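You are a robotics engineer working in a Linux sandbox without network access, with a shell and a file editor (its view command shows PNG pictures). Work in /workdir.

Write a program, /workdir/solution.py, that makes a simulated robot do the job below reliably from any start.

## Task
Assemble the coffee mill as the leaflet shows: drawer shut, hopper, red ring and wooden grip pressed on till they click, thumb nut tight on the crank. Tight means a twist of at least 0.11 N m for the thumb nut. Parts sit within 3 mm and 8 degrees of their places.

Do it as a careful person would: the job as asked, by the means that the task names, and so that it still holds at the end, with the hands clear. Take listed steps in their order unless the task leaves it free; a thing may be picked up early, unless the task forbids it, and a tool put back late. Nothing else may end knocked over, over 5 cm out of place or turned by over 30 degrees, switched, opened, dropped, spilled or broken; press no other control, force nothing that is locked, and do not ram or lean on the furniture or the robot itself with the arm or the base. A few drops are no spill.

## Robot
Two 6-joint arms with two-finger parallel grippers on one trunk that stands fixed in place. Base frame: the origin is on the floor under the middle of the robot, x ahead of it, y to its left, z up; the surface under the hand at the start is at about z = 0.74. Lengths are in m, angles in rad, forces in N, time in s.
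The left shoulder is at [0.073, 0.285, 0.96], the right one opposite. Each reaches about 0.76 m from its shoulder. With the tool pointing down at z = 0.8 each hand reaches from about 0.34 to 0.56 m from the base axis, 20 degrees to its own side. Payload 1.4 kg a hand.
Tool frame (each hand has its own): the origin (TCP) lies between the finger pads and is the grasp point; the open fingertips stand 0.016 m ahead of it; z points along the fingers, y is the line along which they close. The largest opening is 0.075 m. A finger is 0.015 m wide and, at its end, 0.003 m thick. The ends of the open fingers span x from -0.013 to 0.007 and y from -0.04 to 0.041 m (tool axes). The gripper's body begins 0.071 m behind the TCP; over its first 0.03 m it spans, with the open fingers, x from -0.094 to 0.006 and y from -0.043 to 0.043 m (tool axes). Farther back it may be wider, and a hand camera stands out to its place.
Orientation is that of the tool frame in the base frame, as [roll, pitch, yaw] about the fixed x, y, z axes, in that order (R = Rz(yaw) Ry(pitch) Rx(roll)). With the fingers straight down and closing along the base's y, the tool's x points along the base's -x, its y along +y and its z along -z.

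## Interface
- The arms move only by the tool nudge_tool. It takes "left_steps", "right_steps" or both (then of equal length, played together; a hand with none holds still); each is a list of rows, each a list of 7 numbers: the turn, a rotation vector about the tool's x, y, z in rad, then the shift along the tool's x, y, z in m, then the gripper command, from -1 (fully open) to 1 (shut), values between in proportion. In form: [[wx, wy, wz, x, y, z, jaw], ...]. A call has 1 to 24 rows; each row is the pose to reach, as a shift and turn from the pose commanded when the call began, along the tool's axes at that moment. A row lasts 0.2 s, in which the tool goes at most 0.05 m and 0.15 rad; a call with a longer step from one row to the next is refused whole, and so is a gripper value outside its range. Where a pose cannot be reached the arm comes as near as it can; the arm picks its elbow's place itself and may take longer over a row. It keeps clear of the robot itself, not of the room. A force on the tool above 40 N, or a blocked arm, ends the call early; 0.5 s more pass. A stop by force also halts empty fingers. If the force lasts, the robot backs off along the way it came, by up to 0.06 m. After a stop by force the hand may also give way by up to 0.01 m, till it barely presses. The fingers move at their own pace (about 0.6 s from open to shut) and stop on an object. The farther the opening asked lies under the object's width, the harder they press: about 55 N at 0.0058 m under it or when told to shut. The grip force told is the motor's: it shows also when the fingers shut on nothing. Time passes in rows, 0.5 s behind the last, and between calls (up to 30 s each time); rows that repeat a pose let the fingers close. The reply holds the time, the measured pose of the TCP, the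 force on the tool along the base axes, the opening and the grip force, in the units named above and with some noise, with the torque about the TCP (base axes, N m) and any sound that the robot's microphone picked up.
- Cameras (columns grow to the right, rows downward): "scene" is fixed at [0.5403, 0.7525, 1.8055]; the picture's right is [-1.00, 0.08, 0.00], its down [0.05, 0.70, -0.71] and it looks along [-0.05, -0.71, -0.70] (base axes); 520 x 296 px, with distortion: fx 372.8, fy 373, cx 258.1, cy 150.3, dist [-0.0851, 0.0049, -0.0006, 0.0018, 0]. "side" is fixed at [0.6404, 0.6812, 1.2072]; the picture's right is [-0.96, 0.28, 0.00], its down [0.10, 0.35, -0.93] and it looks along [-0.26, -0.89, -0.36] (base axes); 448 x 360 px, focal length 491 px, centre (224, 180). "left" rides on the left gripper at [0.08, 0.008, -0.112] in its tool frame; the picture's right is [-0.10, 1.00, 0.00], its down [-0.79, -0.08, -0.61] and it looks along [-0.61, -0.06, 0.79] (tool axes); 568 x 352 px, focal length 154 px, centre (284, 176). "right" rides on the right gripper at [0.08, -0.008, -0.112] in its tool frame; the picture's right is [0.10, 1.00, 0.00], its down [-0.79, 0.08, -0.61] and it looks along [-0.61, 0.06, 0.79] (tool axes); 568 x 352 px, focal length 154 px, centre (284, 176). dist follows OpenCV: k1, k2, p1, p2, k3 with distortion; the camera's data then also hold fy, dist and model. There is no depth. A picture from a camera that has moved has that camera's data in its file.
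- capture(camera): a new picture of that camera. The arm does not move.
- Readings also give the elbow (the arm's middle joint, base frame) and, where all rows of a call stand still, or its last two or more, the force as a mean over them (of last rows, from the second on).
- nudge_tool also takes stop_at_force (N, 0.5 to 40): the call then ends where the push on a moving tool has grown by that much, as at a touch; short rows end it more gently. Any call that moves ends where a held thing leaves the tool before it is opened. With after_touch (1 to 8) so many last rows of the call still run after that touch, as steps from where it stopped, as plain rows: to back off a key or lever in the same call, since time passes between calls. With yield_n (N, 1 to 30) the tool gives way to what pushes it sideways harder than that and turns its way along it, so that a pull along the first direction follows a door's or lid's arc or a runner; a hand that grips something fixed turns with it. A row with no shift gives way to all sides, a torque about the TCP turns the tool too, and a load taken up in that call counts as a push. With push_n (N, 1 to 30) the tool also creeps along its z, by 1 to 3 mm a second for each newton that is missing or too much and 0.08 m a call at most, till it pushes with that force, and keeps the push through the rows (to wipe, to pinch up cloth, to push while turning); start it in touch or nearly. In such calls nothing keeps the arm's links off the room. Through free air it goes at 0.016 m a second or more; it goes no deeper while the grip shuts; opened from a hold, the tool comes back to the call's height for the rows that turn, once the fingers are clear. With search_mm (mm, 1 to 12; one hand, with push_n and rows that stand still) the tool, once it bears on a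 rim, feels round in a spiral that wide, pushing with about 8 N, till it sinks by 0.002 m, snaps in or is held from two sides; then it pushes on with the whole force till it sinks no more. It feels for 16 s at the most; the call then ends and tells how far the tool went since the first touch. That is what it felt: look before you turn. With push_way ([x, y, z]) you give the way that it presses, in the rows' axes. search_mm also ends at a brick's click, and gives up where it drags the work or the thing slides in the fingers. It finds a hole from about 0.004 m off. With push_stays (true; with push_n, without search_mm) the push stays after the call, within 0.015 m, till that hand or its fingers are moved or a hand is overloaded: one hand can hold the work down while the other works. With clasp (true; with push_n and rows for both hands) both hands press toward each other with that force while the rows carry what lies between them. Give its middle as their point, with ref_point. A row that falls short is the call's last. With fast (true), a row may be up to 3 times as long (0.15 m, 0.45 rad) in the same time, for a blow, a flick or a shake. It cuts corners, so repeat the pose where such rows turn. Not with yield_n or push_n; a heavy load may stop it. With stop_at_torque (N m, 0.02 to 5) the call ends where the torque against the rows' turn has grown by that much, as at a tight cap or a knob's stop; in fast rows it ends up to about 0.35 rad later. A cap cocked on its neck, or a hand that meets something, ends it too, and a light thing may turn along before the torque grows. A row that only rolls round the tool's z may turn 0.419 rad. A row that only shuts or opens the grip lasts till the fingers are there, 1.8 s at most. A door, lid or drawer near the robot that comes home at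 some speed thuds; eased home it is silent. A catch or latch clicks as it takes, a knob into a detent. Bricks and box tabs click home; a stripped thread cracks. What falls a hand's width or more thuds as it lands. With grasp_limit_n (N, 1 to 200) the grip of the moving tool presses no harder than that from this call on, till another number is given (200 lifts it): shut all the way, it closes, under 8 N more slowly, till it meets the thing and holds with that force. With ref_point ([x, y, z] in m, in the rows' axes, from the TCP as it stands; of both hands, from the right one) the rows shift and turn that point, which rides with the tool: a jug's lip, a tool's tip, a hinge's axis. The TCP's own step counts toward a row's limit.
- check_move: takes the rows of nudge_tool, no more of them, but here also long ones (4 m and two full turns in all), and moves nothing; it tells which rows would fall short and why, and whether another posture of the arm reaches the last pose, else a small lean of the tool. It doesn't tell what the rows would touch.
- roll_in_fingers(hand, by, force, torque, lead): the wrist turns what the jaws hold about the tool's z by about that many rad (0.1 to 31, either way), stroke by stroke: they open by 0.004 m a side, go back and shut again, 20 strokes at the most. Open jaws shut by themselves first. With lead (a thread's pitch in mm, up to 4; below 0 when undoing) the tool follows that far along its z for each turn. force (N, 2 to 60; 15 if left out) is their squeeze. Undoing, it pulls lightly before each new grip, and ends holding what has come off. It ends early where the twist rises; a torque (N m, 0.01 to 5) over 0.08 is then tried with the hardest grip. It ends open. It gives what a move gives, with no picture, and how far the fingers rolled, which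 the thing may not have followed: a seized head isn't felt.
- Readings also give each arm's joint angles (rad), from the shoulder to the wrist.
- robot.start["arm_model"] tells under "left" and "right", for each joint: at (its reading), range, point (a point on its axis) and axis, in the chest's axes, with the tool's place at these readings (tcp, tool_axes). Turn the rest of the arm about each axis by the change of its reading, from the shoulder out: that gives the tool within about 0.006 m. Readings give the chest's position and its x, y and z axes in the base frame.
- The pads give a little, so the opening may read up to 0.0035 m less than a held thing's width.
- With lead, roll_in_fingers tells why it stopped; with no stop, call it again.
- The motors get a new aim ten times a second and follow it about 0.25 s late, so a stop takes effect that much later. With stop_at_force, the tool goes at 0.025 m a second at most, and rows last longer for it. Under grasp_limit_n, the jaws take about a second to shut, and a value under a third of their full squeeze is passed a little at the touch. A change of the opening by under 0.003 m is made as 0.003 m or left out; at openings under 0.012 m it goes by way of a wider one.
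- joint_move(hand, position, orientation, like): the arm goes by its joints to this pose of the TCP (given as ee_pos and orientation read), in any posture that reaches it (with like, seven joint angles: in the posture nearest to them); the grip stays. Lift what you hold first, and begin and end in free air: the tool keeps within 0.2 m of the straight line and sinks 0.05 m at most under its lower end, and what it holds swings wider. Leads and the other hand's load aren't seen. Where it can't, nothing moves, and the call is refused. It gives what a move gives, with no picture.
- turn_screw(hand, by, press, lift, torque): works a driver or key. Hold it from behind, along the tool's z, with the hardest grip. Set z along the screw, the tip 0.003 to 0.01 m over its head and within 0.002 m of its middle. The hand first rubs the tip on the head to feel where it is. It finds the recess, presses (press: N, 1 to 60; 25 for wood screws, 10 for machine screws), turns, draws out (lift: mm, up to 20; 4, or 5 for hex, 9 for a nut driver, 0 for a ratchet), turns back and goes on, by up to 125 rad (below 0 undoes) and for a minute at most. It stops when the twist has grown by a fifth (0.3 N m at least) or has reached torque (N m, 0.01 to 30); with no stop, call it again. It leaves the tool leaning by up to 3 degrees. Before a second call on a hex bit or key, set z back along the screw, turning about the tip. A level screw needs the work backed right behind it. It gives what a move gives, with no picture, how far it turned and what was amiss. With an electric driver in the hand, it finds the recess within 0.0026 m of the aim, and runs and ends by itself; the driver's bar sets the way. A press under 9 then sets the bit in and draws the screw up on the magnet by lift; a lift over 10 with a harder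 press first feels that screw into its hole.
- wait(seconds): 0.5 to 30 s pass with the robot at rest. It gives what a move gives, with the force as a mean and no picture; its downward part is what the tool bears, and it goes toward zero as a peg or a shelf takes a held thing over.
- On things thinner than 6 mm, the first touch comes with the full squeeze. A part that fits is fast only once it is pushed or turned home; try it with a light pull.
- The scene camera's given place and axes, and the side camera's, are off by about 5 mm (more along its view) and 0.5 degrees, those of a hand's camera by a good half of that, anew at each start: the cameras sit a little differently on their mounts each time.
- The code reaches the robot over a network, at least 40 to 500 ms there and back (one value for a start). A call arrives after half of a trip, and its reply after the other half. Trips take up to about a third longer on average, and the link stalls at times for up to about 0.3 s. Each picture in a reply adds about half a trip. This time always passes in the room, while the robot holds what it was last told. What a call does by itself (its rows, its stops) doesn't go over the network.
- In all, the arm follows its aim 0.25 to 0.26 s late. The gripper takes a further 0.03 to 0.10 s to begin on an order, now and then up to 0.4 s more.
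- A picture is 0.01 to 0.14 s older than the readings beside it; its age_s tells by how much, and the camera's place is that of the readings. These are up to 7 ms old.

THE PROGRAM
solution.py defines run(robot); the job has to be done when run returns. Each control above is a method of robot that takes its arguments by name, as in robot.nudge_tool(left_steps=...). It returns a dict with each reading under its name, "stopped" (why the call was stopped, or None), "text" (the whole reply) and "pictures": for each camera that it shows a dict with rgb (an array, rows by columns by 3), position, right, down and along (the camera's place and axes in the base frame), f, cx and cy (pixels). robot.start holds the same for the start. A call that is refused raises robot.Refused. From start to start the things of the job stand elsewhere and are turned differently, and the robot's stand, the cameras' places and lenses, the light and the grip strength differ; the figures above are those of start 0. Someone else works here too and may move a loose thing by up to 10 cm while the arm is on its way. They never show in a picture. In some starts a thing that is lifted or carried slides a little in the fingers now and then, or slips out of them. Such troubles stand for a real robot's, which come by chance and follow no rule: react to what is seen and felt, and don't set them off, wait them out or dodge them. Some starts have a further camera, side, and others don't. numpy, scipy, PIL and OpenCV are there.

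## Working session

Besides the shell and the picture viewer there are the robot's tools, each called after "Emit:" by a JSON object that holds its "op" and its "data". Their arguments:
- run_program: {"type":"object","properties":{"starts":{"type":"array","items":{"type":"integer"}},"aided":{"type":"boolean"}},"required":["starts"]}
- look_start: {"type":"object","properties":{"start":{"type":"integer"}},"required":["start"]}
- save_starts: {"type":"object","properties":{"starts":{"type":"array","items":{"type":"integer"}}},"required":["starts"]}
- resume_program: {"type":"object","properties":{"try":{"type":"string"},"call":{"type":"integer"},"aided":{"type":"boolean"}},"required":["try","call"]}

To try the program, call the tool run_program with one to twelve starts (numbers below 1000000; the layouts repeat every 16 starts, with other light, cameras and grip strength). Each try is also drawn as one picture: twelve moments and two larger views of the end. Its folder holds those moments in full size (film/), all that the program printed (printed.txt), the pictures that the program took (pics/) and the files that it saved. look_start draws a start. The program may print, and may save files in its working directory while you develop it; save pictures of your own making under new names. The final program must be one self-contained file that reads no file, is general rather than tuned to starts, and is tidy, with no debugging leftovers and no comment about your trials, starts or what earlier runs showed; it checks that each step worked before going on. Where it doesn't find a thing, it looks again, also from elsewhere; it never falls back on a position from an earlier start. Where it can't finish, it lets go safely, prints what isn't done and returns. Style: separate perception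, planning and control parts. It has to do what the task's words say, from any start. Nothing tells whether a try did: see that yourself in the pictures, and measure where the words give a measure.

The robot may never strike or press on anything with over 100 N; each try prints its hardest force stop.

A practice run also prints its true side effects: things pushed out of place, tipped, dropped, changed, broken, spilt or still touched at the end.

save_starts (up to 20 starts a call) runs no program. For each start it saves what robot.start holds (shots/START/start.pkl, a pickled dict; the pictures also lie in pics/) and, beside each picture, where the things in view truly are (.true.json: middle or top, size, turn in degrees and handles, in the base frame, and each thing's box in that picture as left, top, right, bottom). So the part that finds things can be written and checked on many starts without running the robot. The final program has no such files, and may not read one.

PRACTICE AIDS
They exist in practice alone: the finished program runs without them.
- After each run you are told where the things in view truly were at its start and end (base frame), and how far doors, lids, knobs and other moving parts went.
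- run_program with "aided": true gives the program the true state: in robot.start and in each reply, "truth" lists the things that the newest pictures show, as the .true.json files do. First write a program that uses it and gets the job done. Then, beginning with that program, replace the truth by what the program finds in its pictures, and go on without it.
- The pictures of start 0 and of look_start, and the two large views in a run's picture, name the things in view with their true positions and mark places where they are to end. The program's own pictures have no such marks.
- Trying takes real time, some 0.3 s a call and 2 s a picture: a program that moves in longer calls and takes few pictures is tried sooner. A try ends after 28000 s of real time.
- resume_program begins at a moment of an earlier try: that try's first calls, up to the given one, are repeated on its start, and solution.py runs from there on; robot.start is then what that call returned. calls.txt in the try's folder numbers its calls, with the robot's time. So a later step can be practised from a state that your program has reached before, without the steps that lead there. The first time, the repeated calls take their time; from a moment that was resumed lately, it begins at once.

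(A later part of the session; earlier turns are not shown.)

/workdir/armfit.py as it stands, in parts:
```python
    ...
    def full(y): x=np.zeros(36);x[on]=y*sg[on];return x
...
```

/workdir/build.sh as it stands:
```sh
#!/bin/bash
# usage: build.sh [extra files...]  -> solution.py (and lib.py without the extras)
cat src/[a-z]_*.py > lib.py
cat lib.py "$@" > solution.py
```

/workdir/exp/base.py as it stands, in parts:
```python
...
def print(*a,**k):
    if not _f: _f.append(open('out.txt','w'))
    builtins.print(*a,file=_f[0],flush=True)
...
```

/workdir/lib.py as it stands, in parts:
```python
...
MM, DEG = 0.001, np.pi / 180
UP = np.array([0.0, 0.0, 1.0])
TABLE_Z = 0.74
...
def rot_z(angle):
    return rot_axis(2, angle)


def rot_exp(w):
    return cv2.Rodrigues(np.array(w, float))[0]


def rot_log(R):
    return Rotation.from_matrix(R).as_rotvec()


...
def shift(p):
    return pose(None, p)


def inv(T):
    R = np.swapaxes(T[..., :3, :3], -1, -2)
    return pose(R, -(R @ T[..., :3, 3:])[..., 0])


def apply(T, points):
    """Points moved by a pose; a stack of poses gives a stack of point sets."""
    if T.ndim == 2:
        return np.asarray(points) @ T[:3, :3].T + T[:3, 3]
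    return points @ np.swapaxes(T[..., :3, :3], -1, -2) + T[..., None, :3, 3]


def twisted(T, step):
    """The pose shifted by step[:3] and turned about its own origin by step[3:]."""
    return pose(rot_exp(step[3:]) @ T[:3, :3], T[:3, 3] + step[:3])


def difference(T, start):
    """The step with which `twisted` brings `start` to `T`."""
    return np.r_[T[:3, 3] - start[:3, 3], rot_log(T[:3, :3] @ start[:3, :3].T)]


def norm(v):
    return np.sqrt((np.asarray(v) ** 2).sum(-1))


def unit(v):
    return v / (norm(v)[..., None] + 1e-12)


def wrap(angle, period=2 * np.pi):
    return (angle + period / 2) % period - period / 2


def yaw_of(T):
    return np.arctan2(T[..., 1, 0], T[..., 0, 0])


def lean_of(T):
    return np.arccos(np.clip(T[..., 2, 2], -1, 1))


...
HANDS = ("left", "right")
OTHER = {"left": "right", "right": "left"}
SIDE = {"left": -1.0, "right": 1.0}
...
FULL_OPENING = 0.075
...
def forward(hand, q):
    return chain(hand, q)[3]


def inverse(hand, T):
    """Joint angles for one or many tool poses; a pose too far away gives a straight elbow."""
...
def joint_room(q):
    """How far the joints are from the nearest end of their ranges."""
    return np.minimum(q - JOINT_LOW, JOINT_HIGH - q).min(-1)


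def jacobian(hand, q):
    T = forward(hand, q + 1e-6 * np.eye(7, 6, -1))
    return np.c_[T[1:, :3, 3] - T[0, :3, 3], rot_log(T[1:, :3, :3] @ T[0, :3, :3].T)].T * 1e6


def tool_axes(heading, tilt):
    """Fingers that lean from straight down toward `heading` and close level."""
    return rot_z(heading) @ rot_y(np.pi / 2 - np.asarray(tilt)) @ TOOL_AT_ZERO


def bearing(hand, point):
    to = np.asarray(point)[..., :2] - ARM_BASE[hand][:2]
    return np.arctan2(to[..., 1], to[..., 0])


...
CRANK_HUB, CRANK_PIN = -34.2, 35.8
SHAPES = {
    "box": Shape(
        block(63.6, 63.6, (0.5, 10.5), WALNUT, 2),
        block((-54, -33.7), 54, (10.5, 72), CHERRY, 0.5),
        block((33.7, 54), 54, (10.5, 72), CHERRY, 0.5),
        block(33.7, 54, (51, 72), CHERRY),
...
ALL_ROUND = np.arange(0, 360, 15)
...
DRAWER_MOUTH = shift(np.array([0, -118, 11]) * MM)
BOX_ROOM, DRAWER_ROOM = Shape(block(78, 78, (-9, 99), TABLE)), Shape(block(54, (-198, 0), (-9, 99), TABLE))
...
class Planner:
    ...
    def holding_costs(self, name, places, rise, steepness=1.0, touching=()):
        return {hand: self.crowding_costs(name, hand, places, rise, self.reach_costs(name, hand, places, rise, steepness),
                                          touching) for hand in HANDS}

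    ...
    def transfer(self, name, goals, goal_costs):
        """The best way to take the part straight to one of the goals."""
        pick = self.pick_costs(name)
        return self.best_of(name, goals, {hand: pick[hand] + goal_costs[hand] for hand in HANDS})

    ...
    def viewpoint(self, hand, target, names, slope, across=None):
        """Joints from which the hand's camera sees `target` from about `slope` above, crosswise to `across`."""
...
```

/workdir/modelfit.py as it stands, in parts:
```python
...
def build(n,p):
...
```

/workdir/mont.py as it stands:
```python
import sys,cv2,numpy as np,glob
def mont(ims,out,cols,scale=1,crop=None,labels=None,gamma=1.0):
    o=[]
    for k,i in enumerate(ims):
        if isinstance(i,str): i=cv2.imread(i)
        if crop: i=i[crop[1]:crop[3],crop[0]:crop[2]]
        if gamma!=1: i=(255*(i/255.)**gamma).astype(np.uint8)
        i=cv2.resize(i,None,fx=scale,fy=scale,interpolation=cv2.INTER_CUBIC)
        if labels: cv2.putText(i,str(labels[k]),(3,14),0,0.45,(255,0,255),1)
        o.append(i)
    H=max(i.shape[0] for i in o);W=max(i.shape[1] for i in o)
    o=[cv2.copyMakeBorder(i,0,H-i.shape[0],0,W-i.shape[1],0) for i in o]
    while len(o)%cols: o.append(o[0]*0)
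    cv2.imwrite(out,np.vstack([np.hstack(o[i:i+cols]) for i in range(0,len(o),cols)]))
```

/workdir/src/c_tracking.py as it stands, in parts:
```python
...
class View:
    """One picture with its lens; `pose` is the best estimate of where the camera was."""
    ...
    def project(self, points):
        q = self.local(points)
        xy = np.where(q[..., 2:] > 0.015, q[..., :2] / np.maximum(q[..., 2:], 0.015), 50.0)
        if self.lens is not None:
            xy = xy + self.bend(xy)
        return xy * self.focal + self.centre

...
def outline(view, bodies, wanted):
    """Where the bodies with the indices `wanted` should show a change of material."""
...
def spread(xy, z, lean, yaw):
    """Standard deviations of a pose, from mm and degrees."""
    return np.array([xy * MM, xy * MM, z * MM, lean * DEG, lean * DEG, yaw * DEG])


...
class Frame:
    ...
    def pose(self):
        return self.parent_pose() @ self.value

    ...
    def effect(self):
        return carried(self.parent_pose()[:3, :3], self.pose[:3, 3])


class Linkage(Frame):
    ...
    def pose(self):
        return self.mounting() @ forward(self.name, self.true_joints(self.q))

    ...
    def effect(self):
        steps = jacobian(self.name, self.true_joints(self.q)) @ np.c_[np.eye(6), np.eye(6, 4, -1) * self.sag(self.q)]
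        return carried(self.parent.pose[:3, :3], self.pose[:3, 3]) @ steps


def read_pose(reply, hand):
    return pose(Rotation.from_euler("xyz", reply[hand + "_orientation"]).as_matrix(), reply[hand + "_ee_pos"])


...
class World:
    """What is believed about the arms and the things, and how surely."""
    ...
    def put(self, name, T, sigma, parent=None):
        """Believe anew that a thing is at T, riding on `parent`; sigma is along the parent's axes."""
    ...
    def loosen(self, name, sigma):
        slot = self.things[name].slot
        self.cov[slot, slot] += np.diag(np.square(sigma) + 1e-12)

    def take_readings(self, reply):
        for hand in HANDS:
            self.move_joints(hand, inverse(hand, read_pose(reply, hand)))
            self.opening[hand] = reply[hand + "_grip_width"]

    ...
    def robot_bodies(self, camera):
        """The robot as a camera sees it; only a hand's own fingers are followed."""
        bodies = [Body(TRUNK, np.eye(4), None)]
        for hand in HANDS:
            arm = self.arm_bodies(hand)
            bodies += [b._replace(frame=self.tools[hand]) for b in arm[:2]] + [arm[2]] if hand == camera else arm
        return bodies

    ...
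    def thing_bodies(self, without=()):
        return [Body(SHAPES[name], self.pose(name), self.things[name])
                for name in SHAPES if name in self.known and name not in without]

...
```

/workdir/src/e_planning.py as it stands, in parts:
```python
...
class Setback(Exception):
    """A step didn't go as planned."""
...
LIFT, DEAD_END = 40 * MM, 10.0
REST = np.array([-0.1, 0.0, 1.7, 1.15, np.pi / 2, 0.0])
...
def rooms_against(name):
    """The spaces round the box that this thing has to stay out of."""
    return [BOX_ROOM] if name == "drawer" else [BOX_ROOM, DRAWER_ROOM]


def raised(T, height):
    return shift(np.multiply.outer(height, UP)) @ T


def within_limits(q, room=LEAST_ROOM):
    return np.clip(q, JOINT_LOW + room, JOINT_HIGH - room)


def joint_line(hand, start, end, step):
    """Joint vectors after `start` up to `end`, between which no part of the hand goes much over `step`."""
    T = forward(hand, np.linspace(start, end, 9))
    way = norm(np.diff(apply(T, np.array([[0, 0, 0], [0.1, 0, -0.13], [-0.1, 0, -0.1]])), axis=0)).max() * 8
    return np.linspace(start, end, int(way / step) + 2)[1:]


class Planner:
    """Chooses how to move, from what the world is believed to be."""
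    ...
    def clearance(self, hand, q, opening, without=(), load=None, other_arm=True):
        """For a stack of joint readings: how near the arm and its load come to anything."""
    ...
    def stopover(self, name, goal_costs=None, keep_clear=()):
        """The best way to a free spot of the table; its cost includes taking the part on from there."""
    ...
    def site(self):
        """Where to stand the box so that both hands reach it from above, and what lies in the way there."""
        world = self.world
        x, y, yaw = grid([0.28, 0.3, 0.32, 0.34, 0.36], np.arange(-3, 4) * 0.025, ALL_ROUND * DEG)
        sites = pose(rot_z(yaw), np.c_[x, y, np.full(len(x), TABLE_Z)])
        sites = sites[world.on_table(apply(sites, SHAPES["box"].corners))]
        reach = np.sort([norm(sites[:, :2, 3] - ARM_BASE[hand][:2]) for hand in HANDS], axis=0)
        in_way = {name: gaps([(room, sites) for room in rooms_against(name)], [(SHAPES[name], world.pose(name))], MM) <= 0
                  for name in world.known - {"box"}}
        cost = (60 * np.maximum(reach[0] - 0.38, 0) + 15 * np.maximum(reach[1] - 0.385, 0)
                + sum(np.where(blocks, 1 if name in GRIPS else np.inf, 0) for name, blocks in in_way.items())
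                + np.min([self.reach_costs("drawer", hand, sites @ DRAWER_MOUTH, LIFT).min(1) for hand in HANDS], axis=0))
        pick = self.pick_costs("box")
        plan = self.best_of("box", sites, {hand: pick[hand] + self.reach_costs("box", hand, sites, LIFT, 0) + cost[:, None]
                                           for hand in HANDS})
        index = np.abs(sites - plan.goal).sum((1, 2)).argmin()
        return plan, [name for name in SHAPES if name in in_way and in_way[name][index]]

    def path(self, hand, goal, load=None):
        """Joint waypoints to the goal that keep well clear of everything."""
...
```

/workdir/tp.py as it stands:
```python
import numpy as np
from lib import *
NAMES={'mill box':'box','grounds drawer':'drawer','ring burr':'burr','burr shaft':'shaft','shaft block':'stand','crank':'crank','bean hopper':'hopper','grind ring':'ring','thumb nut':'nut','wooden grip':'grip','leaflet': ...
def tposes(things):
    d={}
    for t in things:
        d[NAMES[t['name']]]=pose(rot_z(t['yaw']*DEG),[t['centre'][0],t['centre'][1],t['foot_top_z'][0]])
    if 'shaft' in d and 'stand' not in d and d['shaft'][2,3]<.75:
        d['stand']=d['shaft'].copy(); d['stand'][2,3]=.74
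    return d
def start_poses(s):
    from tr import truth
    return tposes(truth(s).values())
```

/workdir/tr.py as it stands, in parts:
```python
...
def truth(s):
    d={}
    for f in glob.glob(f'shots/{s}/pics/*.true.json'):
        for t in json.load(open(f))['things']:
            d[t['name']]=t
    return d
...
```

```bash
cd /workdir; cat > src/f_control.py <<'E'

# ======================================================================================
# Control
# ======================================================================================

STIFFNESS = np.array([80.0, 80, 80, 10, 10, 10])
FRICTION_LAG = np.array([0.005, 0.015, 0.008, 0.009, 0.007, 0.006])
SHAKE = FRICTION_LAG * [1, 1, -1, -1, -1, 1]
ROW_SHIFT, ROW_TURN, ROWS_PER_CALL = 0.048, 0.145, 24


class Arm:
    """Drives one arm by joint vectors. The joints are springs with dry friction."""

    def __init__(self, robot, world, hand):
        self.robot, self.world, self.hand = robot, world, hand
        self.aim = self.q
        self.droop = np.zeros(6)
        self.jaw = -1.0
        self.heard = ""

    @property
    def q(self):
        return self.world.links[self.hand].q

    @property
    def tool(self):
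        return self.world.tool(self.hand)

    @property
    def opening(self):
        return self.world.opening[self.hand]

    def joints_for(self, T):
        return self.world.joints_for(self.hand, T)

    def take(self, reply):
        self.world.take_readings(reply)
        self.heard += reply["text"]
        return reply

    def rows_between(self, start, end):
        step = difference(forward(self.hand, end), forward(self.hand, start))
        if norm(step[:3]) < ROW_SHIFT and norm(step[3:]) < ROW_TURN:
            return [end]
        return self.rows_between(start, (start + end) / 2) + self.rows_between((start + end) / 2, end)

    def play(self, aims, **options):
        """Commands these joint vectors, one to a row."""
        aims = [self.aim, *within_limits(np.array(aims), 0.06)]
        aims = [q for pair in zip(aims, aims[1:]) for q in self.rows_between(*pair)]
        for batch in np.array_split(aims, -(-len(aims) // ROWS_PER_CALL)):
            steps = inv(forward(self.hand, self.aim)) @ forward(self.hand, batch)
            rows = np.c_[rot_log(steps[:, :3, :3]), steps[:, :3, 3], np.full(len(batch), self.jaw)]
            reply = self.take(self.robot.nudge_tool(**{self.hand + "_steps": rows.tolist()}, **options))
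            self.aim = batch[-1]
            if reply["stopped"] or "out of reach" in reply["text"]:
                self.aim = self.q
                raise Setback("the %s arm stopped: %s" % (self.hand, reply["stopped"] or "out of reach"))

    def open_to(self, width):
        self.jaw = 1 - 2 * min(width / FULL_OPENING, 1)
        self.play([self.aim] * 2)

    def follow(self, waypoints, step):
        ends = [self.aim - self.droop, *waypoints]
        self.play(np.vstack([joint_line(self.hand, a, b, step) for a, b in zip(ends, ends[1:])] + ends[-1:]) + self.droop)

    def slide(self, T, step=8 * MM, force=(0, 0, 0)):
        """Moves the tool along a straight line; a shake of the joints keeps their friction from bending it."""
        start = self.tool
        way = difference(T, start)
        parts = np.linspace(0, 1, int(max(norm(way[:3]), 0.1 * norm(way[3:])) / step) + 2)[1:]
        q = self.joints_for(np.array([twisted(start, part * way) for part in parts]))
        lead = FRICTION_LAG * np.clip((q[-1] - self.q) / FRICTION_LAG, -0.8, 0.8)
        self.play(q + self.droop + lead + self.strain(force))

    def strain(self, force):
        """How far the aim has to lie beyond the joints for the tool to push with this force."""
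        return jacobian(self.hand, self.q)[:3].T @ force / STIFFNESS

    def settle(self, T, tolerance, tries=4):
        """Shakes the joints out of their friction till the tool rests at T; tells how far off it is."""
        q = self.joints_for(T)
        for _ in range(tries):
            if self.miss(T) < tolerance:
                break
            fading = np.r_[np.linspace(1.6, 0.5, 14) * (-1) ** np.arange(14), 0]
            self.play(q + self.droop + fading[:, None] * SHAKE)
            self.droop = np.clip(self.droop + 0.6 * (q - self.q), -0.08, 0.08)
        return self.miss(T)

    def miss(self, T):
        return norm(difference(T, self.tool) * [1, 1, 0.7, 0.05, 0.05, 0.05])

E
cat > exp/dbg.py <<'E'

# ---------------------------------------------------------------- development shim
import pickle, builtins, time, traceback, copy
np.set_printoptions(precision=1, suppress=True, linewidth=200)
NAMES={'mill box':'box','grounds drawer':'drawer','ring burr':'burr','burr shaft':'shaft','shaft block':'stand','crank':'crank','bean hopper':'hopper','grind ring':'ring','thumb nut':'nut','wooden grip':'grip','leaflet':'leaflet'}
_out=[]
def say(*a):
    if not _out: _out.append(open('out.txt','w'))
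    builtins.print('%3d'%len(Spy.log),*a,file=_out[0],flush=True)
def extra_text(r):
    return ' / '.join(l for l in r['text'].split('\n') if not l.startswith(('time','left_','right_','chest','taken')))
class Spy:
    log=[]; truth={}; world=None
    def __init__(s,robot):
        s.robot=robot; s.start=robot.start; s.Refused=robot.Refused; s.note(robot.start)
    def note(s,r):
        for t in r.get('truth') or []: Spy.truth[NAMES.get(t['name'],t['name'])]=t
    def __getattr__(s,name):
        def call(**k):
            r=getattr(s.robot,name)(**k); s.note(r)
            e={a:b for a,b in r.items() if a!='pictures'}
            e['pictures']={c:{**p,'rgb':cv2.imencode('.png',p['rgb'])[1]} for c,p in (r.get('pictures') or {}).items()}
            w=Spy.world
            snap=None if w is None or name!='capture' else dict(frames=[(None if f.parent is None else w.frames.index(f.parent),f.value) for f in w.frames],cov=w.cov.copy(),known=set(w.known),q={h:w.links[h].q for h in HANDS},opening=dict(w.opening))
            Spy.log.append(dict(call=name,args=k,reply=e,world=snap))
            if extra_text(r): say('   >>',extra_text(r)[:300])
            return r
        return call
    def dump(s):
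        pickle.dump(dict(start=dict(s.start),log=Spy.log),open('log.pkl','wb'))
def true_pose(name):
    t=Spy.truth[name]
    return pose(rot_z(t['yaw']*DEG),[t['centre'][0],t['centre'][1],t['foot_top_z'][0]])
def versus(world,name):
    if name not in Spy.truth: return ''
    t=Spy.truth[name]; T=world.pose(name)
    c=apply(T,[0,0,SHAPES[name].height/2])
    return '%s est-true %s yaw %.0f tilt %.0f/%s foot %.0f'%(name,(c-t['centre'])*1e3,wrap(yaw_of(T)-t['yaw']*DEG)/DEG,lean_of(T)/DEG,t['tilt'],(t['foot_top_z'][0]-TABLE_Z)*1e3)
def describe(name,p):
    T=p.goal@p.grasp.tool
    return f"{name} {p.hand} cost {p.cost:.1f} tilt {np.degrees(np.arctan2(-T[2,0],-T[2,2])):.0f} width {p.grasp.width*1e3:.0f} goal {p.goal[:3,3]*1e3} yaw {np.degrees(yaw_of(p.goal)):.0f}"
E
cat > exp/m1.py <<'E'

class Job:
    def __init__(s,robot):
        s.robot=robot; s.world=Spy.world=World(robot.start); s.planner=Planner(s.world)
        s.arms={h:Arm(robot,s.world,h) for h in HANDS}
        s.held=None
    def look(s,*cams,tag=''):
        views=[View(c,s.robot.capture(camera=c)['pictures'][c]) for c in cams]
        w=s.world
        for n in SHAPES:
            if n in Spy.truth and w.things[n].parent is None and (n not in w.known or norm(true_pose(n)[:3,3]-w.pose(n)[:3,3])>.008):
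                say('truth ->',n); w.put(n,true_pose(n),spread(.6,.1,.02,.5))
                if n=='shaft':
                    T=true_pose(n);T[2,3]=TABLE_Z; w.put('stand',T,spread(.6,.1,.02,.5))
        m=w.follow(views); say('look',tag,*cams,' '.join('%s %.1f'%(k,v) for k,v in m.items() if v<.7))
        return m
    def travel(s,hand,q,load=None):
        s.arms[hand].follow(s.planner.path(hand,q,load),(22 if load else 36)*MM)
    def park(s,hand):
        if np.abs(s.arms[hand].q-REST).max()>.1: s.travel(hand,REST)
    def survey(s):
        s.look('scene','left','right')
        for h in HANDS: s.park(h)
        s.look('scene','left','right')
        for h in HANDS:
            for q in ([.65,-.1,1.8,.85,1.57,0],[.2,.2,1.4,.9,1.2,.5]):
                s.travel(h,np.array(q)); s.look(h)
            s.park(h)
    def pick(s,name,plan):
        w=s.world; arm=s.arms[plan.hand]; G=plan.grasp.tool
        say('PICK',describe(name,plan))
        s.park(OTHER[plan.hand]); arm.open_to(plan.grasp.opening)
        was=w.pose(name)
        s.travel(plan.hand,arm.joints_for(raised(was@G,LIFT)))
        s.robot.wait(seconds=3)
        w.loosen(name,spread(1,0,0,.5)); s.look(plan.hand)
        if norm(w.pose(name)[:3,3]-was[:3,3])>.01: return False
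        arm.settle(raised(w.pose(name)@G,LIFT),2*MM,1)
        arm.slide(raised(w.pose(name)@G,3*MM)); s.look(plan.hand)
        say('miss',arm.settle(w.pose(name)@G,1*MM)*1e3,versus(w,name))
        arm.open_to(0); say('width',arm.opening*1e3,versus(w,name))
        H=inv(arm.tool)@w.pose(name); say('grasp err',difference(H,inv(G))*1e3)
        w.put(name,w.pose(name),np.array([1,1.5,1,15,20,20])*MM,w.tools[plan.hand])
        top=raised(arm.tool,LIFT); arm.slide(top); say('lift err',difference(arm.tool,top)*1e3)
        arm.droop=arm.droop+.8*(arm.joints_for(top)-arm.q)
        arm.settle(top,3*MM,2); s.look(plan.hand,tag='lifted'); say(versus(w,name),'droop',arm.droop*1e3,'in hand',difference(inv(arm.tool)@w.pose(name),inv(G))*1e3)
        return True
    def tool_for(s,name,hand,T): return T@inv(s.world.pose(name))@s.world.tool(hand)
    def set_down(s,name,plan):
        w=s.world; arm=s.arms[plan.hand]; h=plan.hand
        s.travel(h,arm.joints_for(s.tool_for(name,h,raised(plan.goal,LIFT))),name)
        w.loosen(name,spread(1,1,1,1)); s.look(h); say(versus(w,name))
        arm.settle(s.tool_for(name,h,raised(plan.goal,LIFT)),3*MM,2)
        arm.slide(s.tool_for(name,h,raised(plan.goal,6*MM)))
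        arm.slide(s.tool_for(name,h,raised(plan.goal,-2*MM)),2*MM); say('down',versus(w,name))
        s.release(name,plan,None)
    def release(s,name,plan,parent,rise=LIFT):
        w=s.world; arm=s.arms[plan.hand]
        arm.droop=np.zeros(6); arm.play(np.linspace(arm.aim,arm.q,4)[1:])
        T=w.pose(name)
        if parent is None: w.put(name,pose(rot_z(yaw_of(T)),[*T[:2,3],TABLE_Z]),spread(2,.1,.02,2))
        else: w.put(name,T,spread(1.5,2,1,2),w.things[parent])
        arm.open_to(plan.grasp.opening); arm.slide(raised(arm.tool,rise)); s.look(plan.hand,tag='released'); say(versus(w,name))
    def move_box(s):
        while True:
            plan,way=s.planner.site(); name='box'
            if way: name=way[0]; plan=s.planner.stopover(name,None,[(r,plan.goal) for r in rooms_against(name)])
            if s.pick(name,plan):
                s.set_down(name,plan)
                if name=='box': return plan

def run(robot):
    spy=Spy(robot)
    try:
        job=Job(spy); job.survey(); plan=job.move_box(); w=job.world; h=plan.hand
        for hd,tl in ((0,0),(0,-12),(60,0),(-50,10)):
            R=tool_axes(bearing(h,w.pose('box')[:3,3])+hd*DEG*-SIDE[h],tl*DEG)
            T=pose(R,apply(w.pose('box'),[0,0,.27])-R@w.mounts[h][:3,3])
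            q=job.arms[h].joints_for(T); say('room',joint_room(q))
            if joint_room(q)>.09 and job.planner.clearance(h,q[None],.075)[0]>.015: job.travel(h,q); job.look(h,tag='hole')
    except Exception: say(traceback.format_exc())
    spy.dump()
E
sed -i 's/grid(\[0.28, 0.3, 0.32/grid([0.3, 0.32/' src/e_planning.py
./build.sh exp/dbg.py exp/m1.py; python3 -c "import solution"
```

```text
(no output)
```

Emit:
{"op": "run_program", "data": {"starts": [10,8], "aided": true}}

```text
start 10: the program ran to its end; ended at 87 s after 47 calls; force stops 0; side effects: none; picture: runs/008_start10/film.png
truly, at the start (base frame, m): mill box middle [0.56, -0.125, 0.788], turned -154.0 degrees; grounds drawer middle [0.548, 0.047, 0.762], turned -102.0 degrees; ring burr middle [0.454, 0.274, 0.75], turned 26.0 degrees; burr shaft middle [0.571, 0.18, 0.807], turned -56.0 degrees; crank middle [0.321, -0.292, 0.752], turned -64.0 degrees; bean hopper middle [0.367, -0.149, 0.77], turned -149.0 degrees; grind ring middle [0.427, -0.292, 0.747], turned -83.0 degrees; thumb nut middle [0.493, -0.253, 0.749], turned 135.0 degrees; wooden grip middle [0.598, -0.326, 0.758], turned 41.0 degrees; shaft block middle [0.571, 0.18, 0.751], turned -56.0 degrees
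truly, at the end (base frame, m): mill box middle [0.301, 0.001, 0.788], turned -135.0 degrees; grounds drawer middle [0.548, 0.047, 0.762], turned -102.0 degrees; ring burr middle [0.454, 0.274, 0.75], turned 26.0 degrees; burr shaft middle [0.571, 0.18, 0.807], turned -56.0 degrees; crank middle [0.321, -0.292, 0.752], turned -64.0 degrees; bean hopper middle [0.367, -0.149, 0.77], turned -149.0 degrees; grind ring middle [0.427, -0.292, 0.747], turned -83.0 degrees; thumb nut middle [0.493, -0.253, 0.749], turned 135.0 degrees; wooden grip middle [0.598, -0.326, 0.758], turned 41.0 degrees; shaft block middle [0.571, 0.18, 0.751], turned -56.0 degrees

start 8: the program ran to its end; ended at 160 s after 70 calls; force stops 0; side effects: none; picture: runs/008_start8/film.png
truly, at the start (base frame, m): mill box middle [0.637, 0.136, 0.788], turned 117.0 degrees; grounds drawer middle [0.378, 0.17, 0.762], turned -179.0 degrees; ring burr middle [0.417, 0.397, 0.75], turned -132.0 degrees; burr shaft middle [0.67, 0.292, 0.807], turned -82.0 degrees; crank middle [0.379, -0.004, 0.752], turned 103.0 degrees; bean hopper middle [0.515, -0.042, 0.77], turned -45.0 degrees; grind ring middle [0.509, 0.159, 0.747], turned 137.0 degrees; thumb nut middle [0.609, -0.173, 0.749], turned -37.0 degrees; wooden grip middle [0.391, -0.12, 0.758], turned 161.0 degrees; shaft block middle [0.67, 0.292, 0.751], turned -82.0 degrees
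truly, at the end (base frame, m): mill box middle [0.3, -0.004, 0.788], turned 120.0 degrees; grounds drawer middle [0.378, 0.17, 0.762], turned -179.0 degrees; ring burr middle [0.417, 0.397, 0.75], turned -132.0 degrees; burr shaft middle [0.67, 0.292, 0.807], turned -82.0 degrees; crank middle [0.451, -0.268, 0.752], turned 0.0 degrees; bean hopper middle [0.515, -0.042, 0.77], turned -45.0 degrees; grind ring middle [0.509, 0.159, 0.747], turned 137.0 degrees; thumb nut middle [0.609, -0.173, 0.749], turned -37.0 degrees; wooden grip middle [0.391, -0.12, 0.758], turned 161.0 degrees
```

```bash
cd /workdir; cat runs/008_start8/out.txt | grep -v 'truth ->'; cat > lg2.py <<'E'
import pickle,cv2,numpy as np
from tp import *
from mont import mont
np.set_printoptions(precision=2,suppress=True,linewidth=200)
def load(run):
    import glob
    d=pickle.load(open(glob.glob(f'runs/{run}/log.pkl')[0],'rb')); return d
def picture(d,i):
    (c,p),=d['log'][i]['reply']['pictures'].items()
    return c,{**p,'rgb':cv2.imdecode(p['rgb'],1)}
def view(d,i): return View(*picture(d,i))
def caps(d): return [i for i,l in enumerate(d['log']) if l['call']=='capture']
def world_at(d,i):
    w=World(d['start']); s=d['log'][i]['world']
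    for f,(p,v) in zip(w.frames,s['frames']): f.parent=None if p is None else w.frames[p]; f.value=v
    n=len(s['cov']); w.cov[:n,:n]=s['cov']; w.known=set(s['known']); w.opening=dict(s['opening'])
    for h in HANDS: w.links[h].q=s['q'][h]
    return w
def crop(v,w,centre,half=45,scale=4,draw=False,gamma=.6):
    v.pose=w.cameras[v.camera].pose
    c=v.project(np.array([centre]))[0]
    up=v.project(np.array([centre])+[0,0,.01])[0]-c; a=np.degrees(np.arctan2(up[0],-up[1]))
    M=cv2.getRotationMatrix2D(tuple(map(float,c)),float(a),scale); M[:,2]+=half*scale-c
    im=cv2.warpAffine((255*(v.image[...,::-1]/255)**gamma).astype(np.uint8),M,(int(2*half*scale),)*2,flags=cv2.INTER_CUBIC)
    if draw:
        bodies=w.thing_bodies()+w.robot_bodies(v.camera)
        line=outline(v,bodies,[k for k,b in enumerate(bodies) if b.frame])
        for p in line.pixels@M[:,:2].T+M[:,2]: cv2.circle(im,tuple(p.round().astype(int)),0,(0,255,0),-1)
    return im
E
cat > t3.py <<'E'
from lg2 import *
ims=[]
for run in ('008_start10','008_start8'):
    d=load(run)
    for i in caps(d)[-4:]:
        w=world_at(d,i); ims.append(crop(view(d,i),w,apply(w.pose('box'),[0,0,.08]),35,5))
mont(ims,'v/a.png',4)
E
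python3 t3.py
```

```text
  3 look  scene left right 
  4    >> left joints allow a turn about the tool's z of: [2.094, -2.094]
  5    >> right joints allow a turn about the tool's z of: [2.094, -2.094]
  8 look  scene left right 
  9    >> left joints allow a turn about the tool's z of: [2.094, -2.094]
 10 look  left 
 11    >> left joints allow a turn about the tool's z of: [2.618, -1.571]
 12 look  left 
 13    >> left joints allow a turn about the tool's z of: [2.094, -2.094]
 14    >> right joints allow a turn about the tool's z of: [2.094, -2.094]
 15 look  right 
 16    >> right joints allow a turn about the tool's z of: [1.571, -2.618]
 17 look  right 
 18    >> right joints allow a turn about the tool's z of: [2.094, -2.094]
 18 PICK crank right cost 0.6 tilt 12 width 11 goal [ 450. -270.  740.] yaw 0
 19    >> right joints allow a turn about the tool's z of: [2.094, -2.094]
 20    >> right joints allow a turn about the tool's z of: [3.142, -0.873]
 22 look  right drawer 0.6
 23    >> right joints allow a turn about the tool's z of: [3.142, -0.873]
 24    >> right joints allow a turn about the tool's z of: [3.142, -0.873]
 25 look  right box 0.7
 26    >> right joints allow a turn about the tool's z of: [3.142, -0.873]
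 26 miss 0.92091698995525 crank est-true [-0.3 -0.9 -0.1] yaw 0 tilt 0/0 foot 0
 27    >> right joints allow a turn about the tool's z of: [3.142, -0.873]
 27 width 10.9 crank est-true [ 0.7 -0.9 -0.1] yaw 0 tilt 0/0 foot 0
 27 grasp err [-0.7  0.2 -0.6  2.1 -0.  -1.1]
 28    >> right joints allow a turn about the tool's z of: [3.142, -0.873]
 28 lift err [-1.3 -1.7 -2.9 -5.   4.3  0.2]
 29 look lifted right 
 29 crank est-true [-0.7  0.1 -1.2] yaw 0 tilt 1/0 foot 36 droop [-0.  -5.  -6.5  2.3 -1.9 -1.3] in hand [-0.7  0.1 -0.4 -1.2 -4.2  0.4]
 30    >> right joints allow a turn about the tool's z of: [1.92, -2.269]
 31 look  right 
 31 crank est-true [ 0.8 -2.  -1.1] yaw -0 tilt 1/1 foot 49
 32    >> right joints allow a turn about the tool's z of: [1.92, -2.269]
 33    >> right joints allow a turn about the tool's z of: [1.92, -2.269]
 34    >> right joints allow a turn about the tool's z of: [1.92, -2.269]
 34 down crank est-true [ 0.7 -2.1 -0.9] yaw 0 tilt 0/0 foot 0
 35    >> right joints allow a turn about the tool's z of: [1.92, -2.269]
 36    >> right joints allow a turn about the tool's z of: [1.92, -2.269]
 37    >> right joints allow a turn about the tool's z of: [1.92, -2.269]
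 38 look released right 
 38 crank est-true [ 0.  -2.1 -0. ] yaw -0 tilt 0/0 foot 0
 38 PICK box left cost 0.7 tilt 36 width 55 goal [300.   0. 740.] yaw 120
 39    >> right joints allow a turn about the tool's z of: [2.094, -2.094]
 40    >> left joints allow a turn about the tool's z of: [2.094, -2.094]
 41    >> left joints allow a turn about the tool's z of: [1.745, -2.269]
 43 look  left 
 44    >> left joints allow a turn about the tool's z of: [1.745, -2.269]
 45    >> left joints allow a turn about the tool's z of: [1.745, -2.269]
 46 look  left 
 47    >> left joints allow a turn about the tool's z of: [1.745, -2.269]
 48    >> left joints allow a turn about the tool's z of: [1.745, -2.269]
 49    >> left joints allow a turn about the tool's z of: [1.745, -2.269]
 50    >> left joints allow a turn about the tool's z of: [1.745, -2.269]
 50 miss 2.0333818432571062 box est-true [-0.7 -0.3 -0.1] yaw -0 tilt 0/0 foot 0
 51    >> left joints allow a turn about the tool's z of: [1.745, -2.269]
 51 width 52.900000000000006 box est-true [-0.7 -1.3 -0.1] yaw 1 tilt 0/0 foot 0
 51 grasp err [ 2.7  1.1  0.  -6.   6.1  0.8]
 52    >> left joints allow a turn about the tool's z of: [1.745, -2.269]
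 52 lift err [-17.4   5.9 -36.6  40.9  98.5  -6.9]
 53    >> left joints allow a turn about the tool's z of: [1.745, -2.269]
 54    >> left joints allow a turn about the tool's z of: [1.745, -2.269]
 55 look lifted left box 0.5
 55 box est-true [-4.1  3.  -0.7] yaw 1 tilt 4/2 foot 14 droop [ -0.6 -69.2 -38.1 -67.1 -20.7   6.7] in hand [ 2.7  1.1  0.  -6.   6.1  0.8]
 56    >> left joints allow a turn about the tool's z of: [2.094, -2.094]
 57    >> left joints allow a turn about the tool's z of: [2.443, -1.745]
 58 look  left 
 58 box est-true [-1.2 -0.8 -0.9] yaw -0 tilt 5/5 foot 48
 59    >> left joints allow a turn about the tool's z of: [2.443, -1.571]
 60    >> left joints allow a turn about the tool's z of: [2.443, -1.745]
 61    >> left joints allow a turn about the tool's z of: [2.443, -1.745]
 62    >> left joints allow a turn about the tool's z of: [2.443, -1.745]
 62 down box est-true [ 0.2  1.2 -1.2] yaw -0 tilt 1/0 foot 2
 63    >> left joints allow a turn about the tool's z of: [2.443, -1.745]
 64    >> left joints allow a turn about the tool's z of: [2.443, -1.745]
 65    >> left joints allow a turn about the tool's z of: [2.443, -1.745]
 66 look released left 
 66 box est-true [-1.  -0.7 -0. ] yaw -0 tilt 0/0 foot 0
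 66 room -0.18658228924175724
 66 room -0.3331357994376545
 66 room 0.12101195460211223
 67    >> left joints allow a turn about the tool's z of: [2.967, -1.222]
 68 look hole left 
 68 room 0.24986537407315512
 69    >> left joints allow a turn about the tool's z of: [1.396, -2.793]
 70 look hole left left 0.7
```

View /workdir/v/a.png

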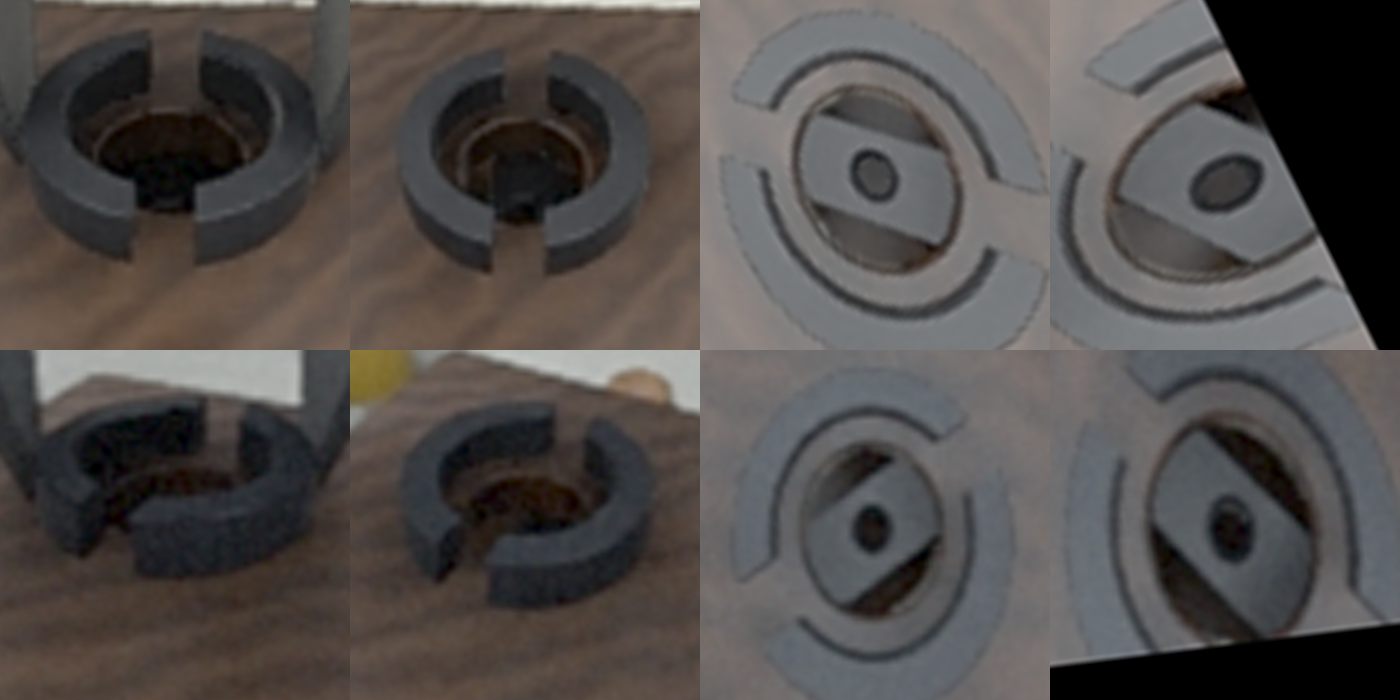

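```bash
cd /workdir
python3 - <<'E'
from lg2 import *
for run,h in (('008_start8','left'),('008_start10','right')):
  d=load(run); cmd=read_pose(d['start'],h)
  for i,l in enumerate(d['log']):
    if l['call']=='nudge_tool' and h+'_steps' in l['args']:
        r=l['args'][h+'_steps'][-1]; cmd=cmd@pose(rot_exp(r[:3]),r[3:6]); R=l['reply']
        if .045<R[h+'_grip_width']<.06:
            q=inverse(h,read_pose(R,h)); tau=(inverse(h,cmd)-q)*STIFFNESS; J=jacobian(h,q)[2]
            print(i,tau,J,R[h+'_wrist_force'],R[h+'_grip_force'])
E
```

```text
50 [-0.09  0.47 -0.24  0.09  0.05 -0.01] [ 0.   -0.58 -0.34 -0.09 -0.02  0.  ] [1.7, 0.5, 0.1] 58.9
51 [-0.24 -3.34 -2.73 -0.26 -0.14  0.14] [ 0.   -0.56 -0.32 -0.07 -0.01  0.  ] [-7.8, 2.1, -8.1] 59.0
52 [-0.14 -5.94 -2.81 -0.69 -0.23  0.07] [ 0.   -0.56 -0.32 -0.07 -0.01  0.  ] [1.1, -0.1, -8.8] 58.9
53 [ 0.   -6.23 -3.51 -0.77 -0.22  0.05] [ 0.   -0.57 -0.33 -0.08 -0.02  0.  ] [2.3, -0.6, -10.8] 59.1
55 [ 0.22 -5.6  -2.24 -0.95  0.02  0.1 ] [ 0.   -0.42 -0.33 -0.08 -0.    0.  ] [3.1, -2.7, -8.6] 59.1
56 [ 0.16 -2.59 -2.01 -1.13  0.22  0.1 ] [ 0.   -0.36 -0.32 -0.09  0.02  0.  ] [0.2, 1.0, -7.6] 58.9
58 [-0.2  -3.34 -3.58 -0.79  0.1   0.04] [ 0.   -0.36 -0.31 -0.07  0.02  0.  ] [-0.5, 0.5, -10.2] 59.1
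59 [-0.22 -3.25 -3.6  -0.75  0.13  0.03] [ 0.   -0.36 -0.3  -0.07  0.02 -0.  ] [-0.7, 1.3, -8.3] 59.2
60 [-0.32 -2.68 -1.77 -0.92  0.19 -0.  ] [ 0.   -0.37 -0.29 -0.07  0.02 -0.  ] [-0.6, 1.1, -8.1] 58.8
61 [-0.21 -2.53 -2.12 -0.82  0.19  0.01] [ 0.   -0.37 -0.29 -0.07  0.02 -0.  ] [0.5, -0.4, -7.6] 59.0
62 [-0.18 -0.46 -0.21 -0.05 -0.01  0.01] [ 0.   -0.36 -0.28 -0.07  0.02 -0.  ] [-0.2, 0.3, -1.7] 58.7
28 [-0.15  0.15  0.53 -0.06 -0.01 -0.  ] [ 0.   -0.51 -0.29 -0.04 -0.01  0.  ] [1.8, 0.5, 2.2] 57.0
29 [-0.06 -3.2  -3.18 -0.06 -0.03  0.03] [ 0.   -0.49 -0.27 -0.02 -0.01  0.  ] [-2.1, -0.3, -9.3] 57.5
30 [-0.08 -4.82 -2.05 -0.26 -0.02 -0.  ] [ 0.   -0.5  -0.28 -0.03 -0.01  0.  ] [0.5, -0.5, -9.3] 57.2
31 [-0.15 -5.28 -3.29 -0.21 -0.01  0.01] [ 0.   -0.5  -0.29 -0.03 -0.01  0.  ] [2.2, 1.4, -9.2] 57.1
33 [ 0.13 -3.16 -2.   -0.31  0.05  0.01] [ 0.   -0.36 -0.28 -0.04 -0.01  0.  ] [0.5, -0.1, -8.1] 57.2
35 [ 0.21 -3.85 -2.16 -0.26  0.06  0.02] [ 0.   -0.36 -0.28 -0.04 -0.01  0.  ] [1.0, 0.3, -10.6] 56.8
36 [-0.07 -3.47 -2.31 -0.28  0.02  0.  ] [ 0.   -0.36 -0.28 -0.04 -0.01  0.  ] [-1.1, -0.8, -9.6] 57.1
37 [ 0.18 -2.08 -1.91 -0.33  0.03  0.  ] [ 0.   -0.36 -0.26 -0.04 -0.01  0.  ] [1.0, 1.5, -8.1] 56.6
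38 [ 0.19 -2.33 -1.72 -0.32  0.04 -0.01] [ 0.   -0.36 -0.26 -0.04 -0.01  0.  ] [-0.7, 0.6, -7.5] 57.4
39 [ 0.28 -0.45 -0.26  0.01  0.05  0.01] [ 0.   -0.36 -0.26 -0.03 -0.01  0.  ] [2.0, -0.4, -0.8] 57.2
```

```bash
cd /workdir; python3 - <<'E'
p='src/f_control.py'; s=open(p).read()
old=s[s.index('    def follow('):s.index('    def miss(')]
new='''    def strain(self, q, force):
        """How far the aims have to lie beyond the joints for the tool to push with this force."""
        work = forward(self.hand, q[..., None, :] + 1e-6 * np.eye(7, 6, -1))[..., :3, 3] @ force
        return (work[..., 1:] - work[..., :1]) * 1e6 / STIFFNESS

    def aims_for(self, q):
        return q + self.droop + self.strain(q, self.load * UP)

    def follow(self, waypoints, step):
        ends = [self.q, *waypoints]
        self.play(self.aims_for(np.vstack([joint_line(self.hand, a, b, step) for a, b in zip(ends, ends[1:])] + ends[-1:])))

    def slide(self, T, step=8 * MM):
        """Moves the tool along a straight line, each aim ahead of its joint by the lag of friction."""
        start = self.tool
        way = difference(T, start)
        parts = np.linspace(0, 1, int(max(norm(way[:3]), 0.1 * norm(way[3:])) / step) + 2)[1:]
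        q = self.joints_for(np.array([twisted(start, part * way) for part in parts]))
        self.play(self.aims_for(q) + np.clip(q[-1] - self.q, -0.8 * FRICTION_LAG, 0.8 * FRICTION_LAG))

    def bear(self, load):
        """Takes up a weight, or gives it over, without moving."""
        self.load = load
        self.play(np.linspace(self.aim, self.aims_for(self.q), 5)[1:])

    def settle(self, T, tolerance, tries=4):
        """Shakes the joints out of their friction till the tool rests at T; tells how far off it is."""
        q = self.joints_for(T)
        for _ in range(tries):
            if self.miss(T) < tolerance:
                break
            fading = np.r_[np.linspace(1.6, 0.5, 14) * (-1) ** np.arange(14), 0]
            self.play(self.aims_for(q) + fading[:, None] * SHAKE)
            self.droop = np.clip(self.droop + 0.6 * (q - self.q), -0.03, 0.03)
        return self.miss(T)

'''
s=s.replace(old,new).replace("        self.jaw = -1.0\n","        self.jaw, self.load = -1.0, 0.0\n")
open(p,'w').write(s)
p='exp/dbg.py'; s=open(p).read()
s=s.replace("('time','left_','right_','chest','taken')","('time','left_','right_','chest','taken','left joints allow','right joints allow')")
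open(p,'w').write(s)
p='exp/m1.py'; s=open(p).read()
s=s[:s.index('def run(robot)')]
s=s.replace("top=raised(arm.tool,LIFT); arm.slide(top); say('lift err',difference(arm.tool,top)*1e3)\n        arm.droop=arm.droop+.8*(arm.joints_for(top)-arm.q)","top=raised(arm.tool,LIFT); arm.bear(WEIGHT[name]); arm.slide(top); say('lift err',difference(arm.tool,top)*1e3)")
s=s.replace("arm.droop=np.zeros(6); arm.play(np.linspace(arm.aim,arm.q,4)[1:])","arm.bear(0)")
s=s.replace("say('look',tag,*cams,' '.join('%s %.1f'%(k,v) for k,v in m.items() if v<.7))","bad=' '.join('%s %.1f'%(k,v) for k,v in m.items() if v<.6); bad and say('look',tag,*cams,bad)")
s=s.replace("say('truth ->',n); ","n in w.known and say('truth ->',n); ")
s=s.replace("        H=inv(arm.tool)@w.pose(name); say('grasp err',difference(H,inv(G))*1e3)\n","")
s=s.replace("say('miss',arm.settle(w.pose(name)@G,1*MM)*1e3,versus(w,name))","arm.settle(w.pose(name)@G,1*MM)")
s=s.replace("say('width',arm.opening*1e3,","say('width %.1f'%(arm.opening*1e3),")
s+='''    def bring(s,name,goals_of,rise,touching=()):
        while True:
            goals=goals_of(); costs=s.planner.holding_costs(name,goals,rise,STEEP.get(name,3),touching)
            if name=='nut':
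                up=np.abs(s.planner.grasps[name].tool[:,2,0])<.01
                costs={h:np.where(up,c,np.inf) for h,c in costs.items()}
            if name=='drawer':
                costs={h:np.where(s.planner.grasps[name].width>.005,c,np.inf) for h,c in costs.items()}
            plan=s.planner.transfer(name,goals,costs)
            if plan.cost>1.5:
                over=s.planner.stopover(name,costs,[(BOX_ROOM,s.world.pose('box'))]); say('direct',plan.cost,'stopover',over.cost)
                if over.cost+.5<plan.cost:
                    if s.pick(name,over): s.set_down(name,over)
                    continue
            if not np.isfinite(plan.cost): raise Setback('no plan')
            if s.pick(name,plan): return plan
    def rel(s,name,T): return difference(s.world.pose(name),T)*1e3
    def align(s,name,h,target,tol,watch=True):
        w=s.world; arm=s.arms[h]
        for i in range(4):
            w.loosen(name,spread(.3,.3,.3,.3)); s.look(*([h,OTHER[h]] if watch else [h]))
            T=s.tool_for(name,h,target()); 
            if arm.miss(T)<tol*1.3: break
            arm.settle(T,tol,5)
        say('aligned',i,s.rel(name,target()),versus(w,name))
    def watch(s,h,point,names,slope):
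        w=s.world; to=point-w.cameras[h].pose[:3,3]
        s.arms[OTHER[h]].jaw=-1
        s.travel(OTHER[h],s.planner.viewpoint(OTHER[h],point,names,slope,np.arctan2(to[1],to[0])))
    def wiggle(s,name,h,T,force,radius,turn=0,n=24):
        arm=s.arms[h]; a=np.arange(n)*2*np.pi/6; env=np.sin(np.pi*(np.arange(n)+1)/n)**.5
        force=np.array(force,float); u=unit(np.cross(force,[.1,.2,.3])); v=np.cross(unit(force),u)
        env=np.nan_to_num(env)
        Ts=np.array([s.tool_for(name,h,twisted(T,np.r_[radius*e*(np.cos(x)*u+np.sin(x)*v),0,0,turn*e*np.sin(x*.5)])) for x,e in zip(a,env)])
        q=arm.joints_for(Ts); arm.play(arm.aims_for(q)+arm.strain(q,force))
    def drawer(s):
        w=s.world; name='drawer'
        plan=s.bring(name,lambda:(w.pose('box')@DRAWER_MOUTH)[None],LIFT); h=plan.hand; arm=s.arms[h]
        at=lambda y,z=11.5: w.pose('box')@shift(np.array([0,y,z])*MM)
        s.travel(h,arm.joints_for(s.tool_for(name,h,at(-140,25))),name)
        s.watch(h,apply(w.pose('box'),[0,-.07,.04]),['drawer'],.6)
        s.align(name,h,lambda:at(-130,13),2*MM); s.align(name,h,lambda:at(-119,12),.7*MM)
        for y in (-105,-85,-65):
            arm.slide(s.tool_for(name,h,at(y,11)),3*MM); say('in',y,(inv(w.pose('box'))@w.pose(name))[:3,3]*1e3,versus(w,name),versus(w,'box'))
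        s.release(name,plan,'box')
        R=arm.tool[:3,:3]; arm.open_to(0)
        tip=lambda y,z: pose(R,apply(w.pose('box'),np.array([0,y,z])*MM))
        y0=(inv(w.pose('box'))@w.pose(name))[1,3]*1e3-59.5-18
        arm.slide(tip(y0,85)); arm.slide(tip(y0,40)); arm.settle(tip(y0,40),1.5*MM)
        for y in (-95,-85,-80,-70,-55):
            arm.slide(tip(y,40),4*MM); say('push',y,(inv(w.pose('box'))@arm.tool)[:3,3]*1e3,(inv(true_pose('box'))@true_pose(name))[:3,3]*1e3,versus(w,'box'))
        arm.slide(tip(-110,45)); arm.slide(tip(-110,90))
        w.put(name,at(-20.4,10.5),spread(2,1,1,1),w.things['box']); s.look(h,OTHER[h]); say(versus(w,name),(inv(w.pose('box'))@w.pose(name))[:3,3]*1e3)
    def seat(s,name):
        w=s.world; base,at,turns,stops,force=SEATS[name]
        local=pose(rot_z(np.array(turns)*DEG),np.array(at)*MM)@shift([-CRANK_HUB*MM*(name=='crank'),0,0])
        plan=s.bring(name,lambda:w.pose(base)@local,(stops[0]+8)*MM,s.done); h=plan.hand; arm=s.arms[h]
        L=local[np.abs(w.pose(base)@local-plan.goal).sum((1,2)).argmin()]
        over=lambda z: w.pose(base)@raised(L,z*MM)
        def target(z):
            T=over(z)
            if name=='hopper' and z>20: T[:2,3]=apply(w.pose('shaft'),[0,0,.12])[:2]
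            return T
        s.travel(h,arm.joints_for(s.tool_for(name,h,target(stops[0]+14))),name)
        s.watch(h,apply(over(stops[-1]),[CRANK_HUB*MM*(name=='crank'),0,.03*(name in('hopper','shaft'))]),[name,*s.done],.3)
        for z in stops:
            s.align(name,h,lambda:target(z),(.6 if z==stops[-1] else 2)*MM)
            if z!=stops[-1]: arm.slide(s.tool_for(name,h,target(stops[-1]+2)),5*MM)
        if name=='nut': return s.nut(plan,over)
        z=stops[-1]; stuck=0
        while stuck<3:
            arm.slide(s.tool_for(name,h,target(z-14)),2*MM); z0=z; z=s.rel(name,over(0))[2]
            say('lower',s.rel(name,over(0)),versus(w,name))
            if z0-z<9:
                s.wiggle(name,h,target(z),-2*UP,(3+2*stuck)*MM,.04*(1+stuck)); z0=z; z=s.rel(name,over(0))[2]
                say('wiggle',s.rel(name,over(0)),versus(w,name)); stuck=stuck+1+(z<3)*2 if z0-z<2 else 0
        arm.heard=''
        if force:
            q=arm.joints_for(s.tool_for(name,h,over(z)))
            for f in (4,8,12,16,20,25,30):
                arm.play(np.linspace(arm.aim,arm.aims_for(q)+arm.strain(q,-f*UP),5)[1:])
                say('press',f,s.rel(name,over(0)),versus(w,name),Spy.log[-1]['reply'][h+'_wrist_force'])
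                if 'click' in arm.heard: break
            arm.play(np.linspace(arm.aim,arm.aims_for(arm.q),7)[1:])
        w.loosen(name,spread(1,2,1,1)); s.look(h,OTHER[h],tag='seated')
        s.release(name,plan,'box',.05); s.look(OTHER[h]); s.done.append(name)
        say('SEATED',name,(inv(w.pose('box'))@w.pose(name))[:3,3]*1e3,Spy.truth[name])
    def nut(s,plan,over):
        w=s.world; h=plan.hand; arm=s.arms[h]; name='nut'
        arm.slide(s.tool_for(name,h,over(6)),2*MM); say('lower',s.rel(name,over(0)),versus(w,name))
        for i in range(3):
            r=arm.take(s.robot.roll_in_fingers(hand=h,by=25,force=15,torque=.14,lead=1.5)); say(r['stopped'],Spy.truth['nut'],Spy.truth['crank']['yaw'],arm.tool[:3,3]*1e3)
            s.robot.capture(camera=OTHER[h])
WEIGHT=dict(box=8.6,drawer=.6,burr=.8,shaft=.7,hopper=1.5,ring=.1,crank=.5,nut=.4,grip=.1)
STEEP=dict(burr=1,shaft=1,crank=2)
SEATS=dict(burr=('box',(0,0,84.5),(0,180),(17,),0),shaft=('box',(0,0,62),(0,90,180,270),(50,28),0),hopper=('box',(0,0,84.5),(0,180),(108,60),1),
  ring=('shaft',(0,0,83.5),ALL_ROUND,(46,),1),crank=('shaft',(0,0,99),(0,90,180,270),(30,),0),nut=('shaft',(0,0,110),ALL_ROUND,(18,),0),grip=('crank',(CRANK_PIN,0,10.7),ALL_ROUND,(19,),1))
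def run(robot):
    spy=Spy(robot)
    try:
        job=Job(spy); job.done=['box','drawer']; job.survey(); job.move_box()
        job.drawer()
        for name in SEATS: job.seat(name)
        for h in HANDS: job.park(h)
    except Exception: say(traceback.format_exc())
    spy.dump()
'''
open('exp/m2.py','w').write(s)
E
./build.sh exp/dbg.py exp/m2.py; python3 -c "import solution"
```

```text
(no output)
```

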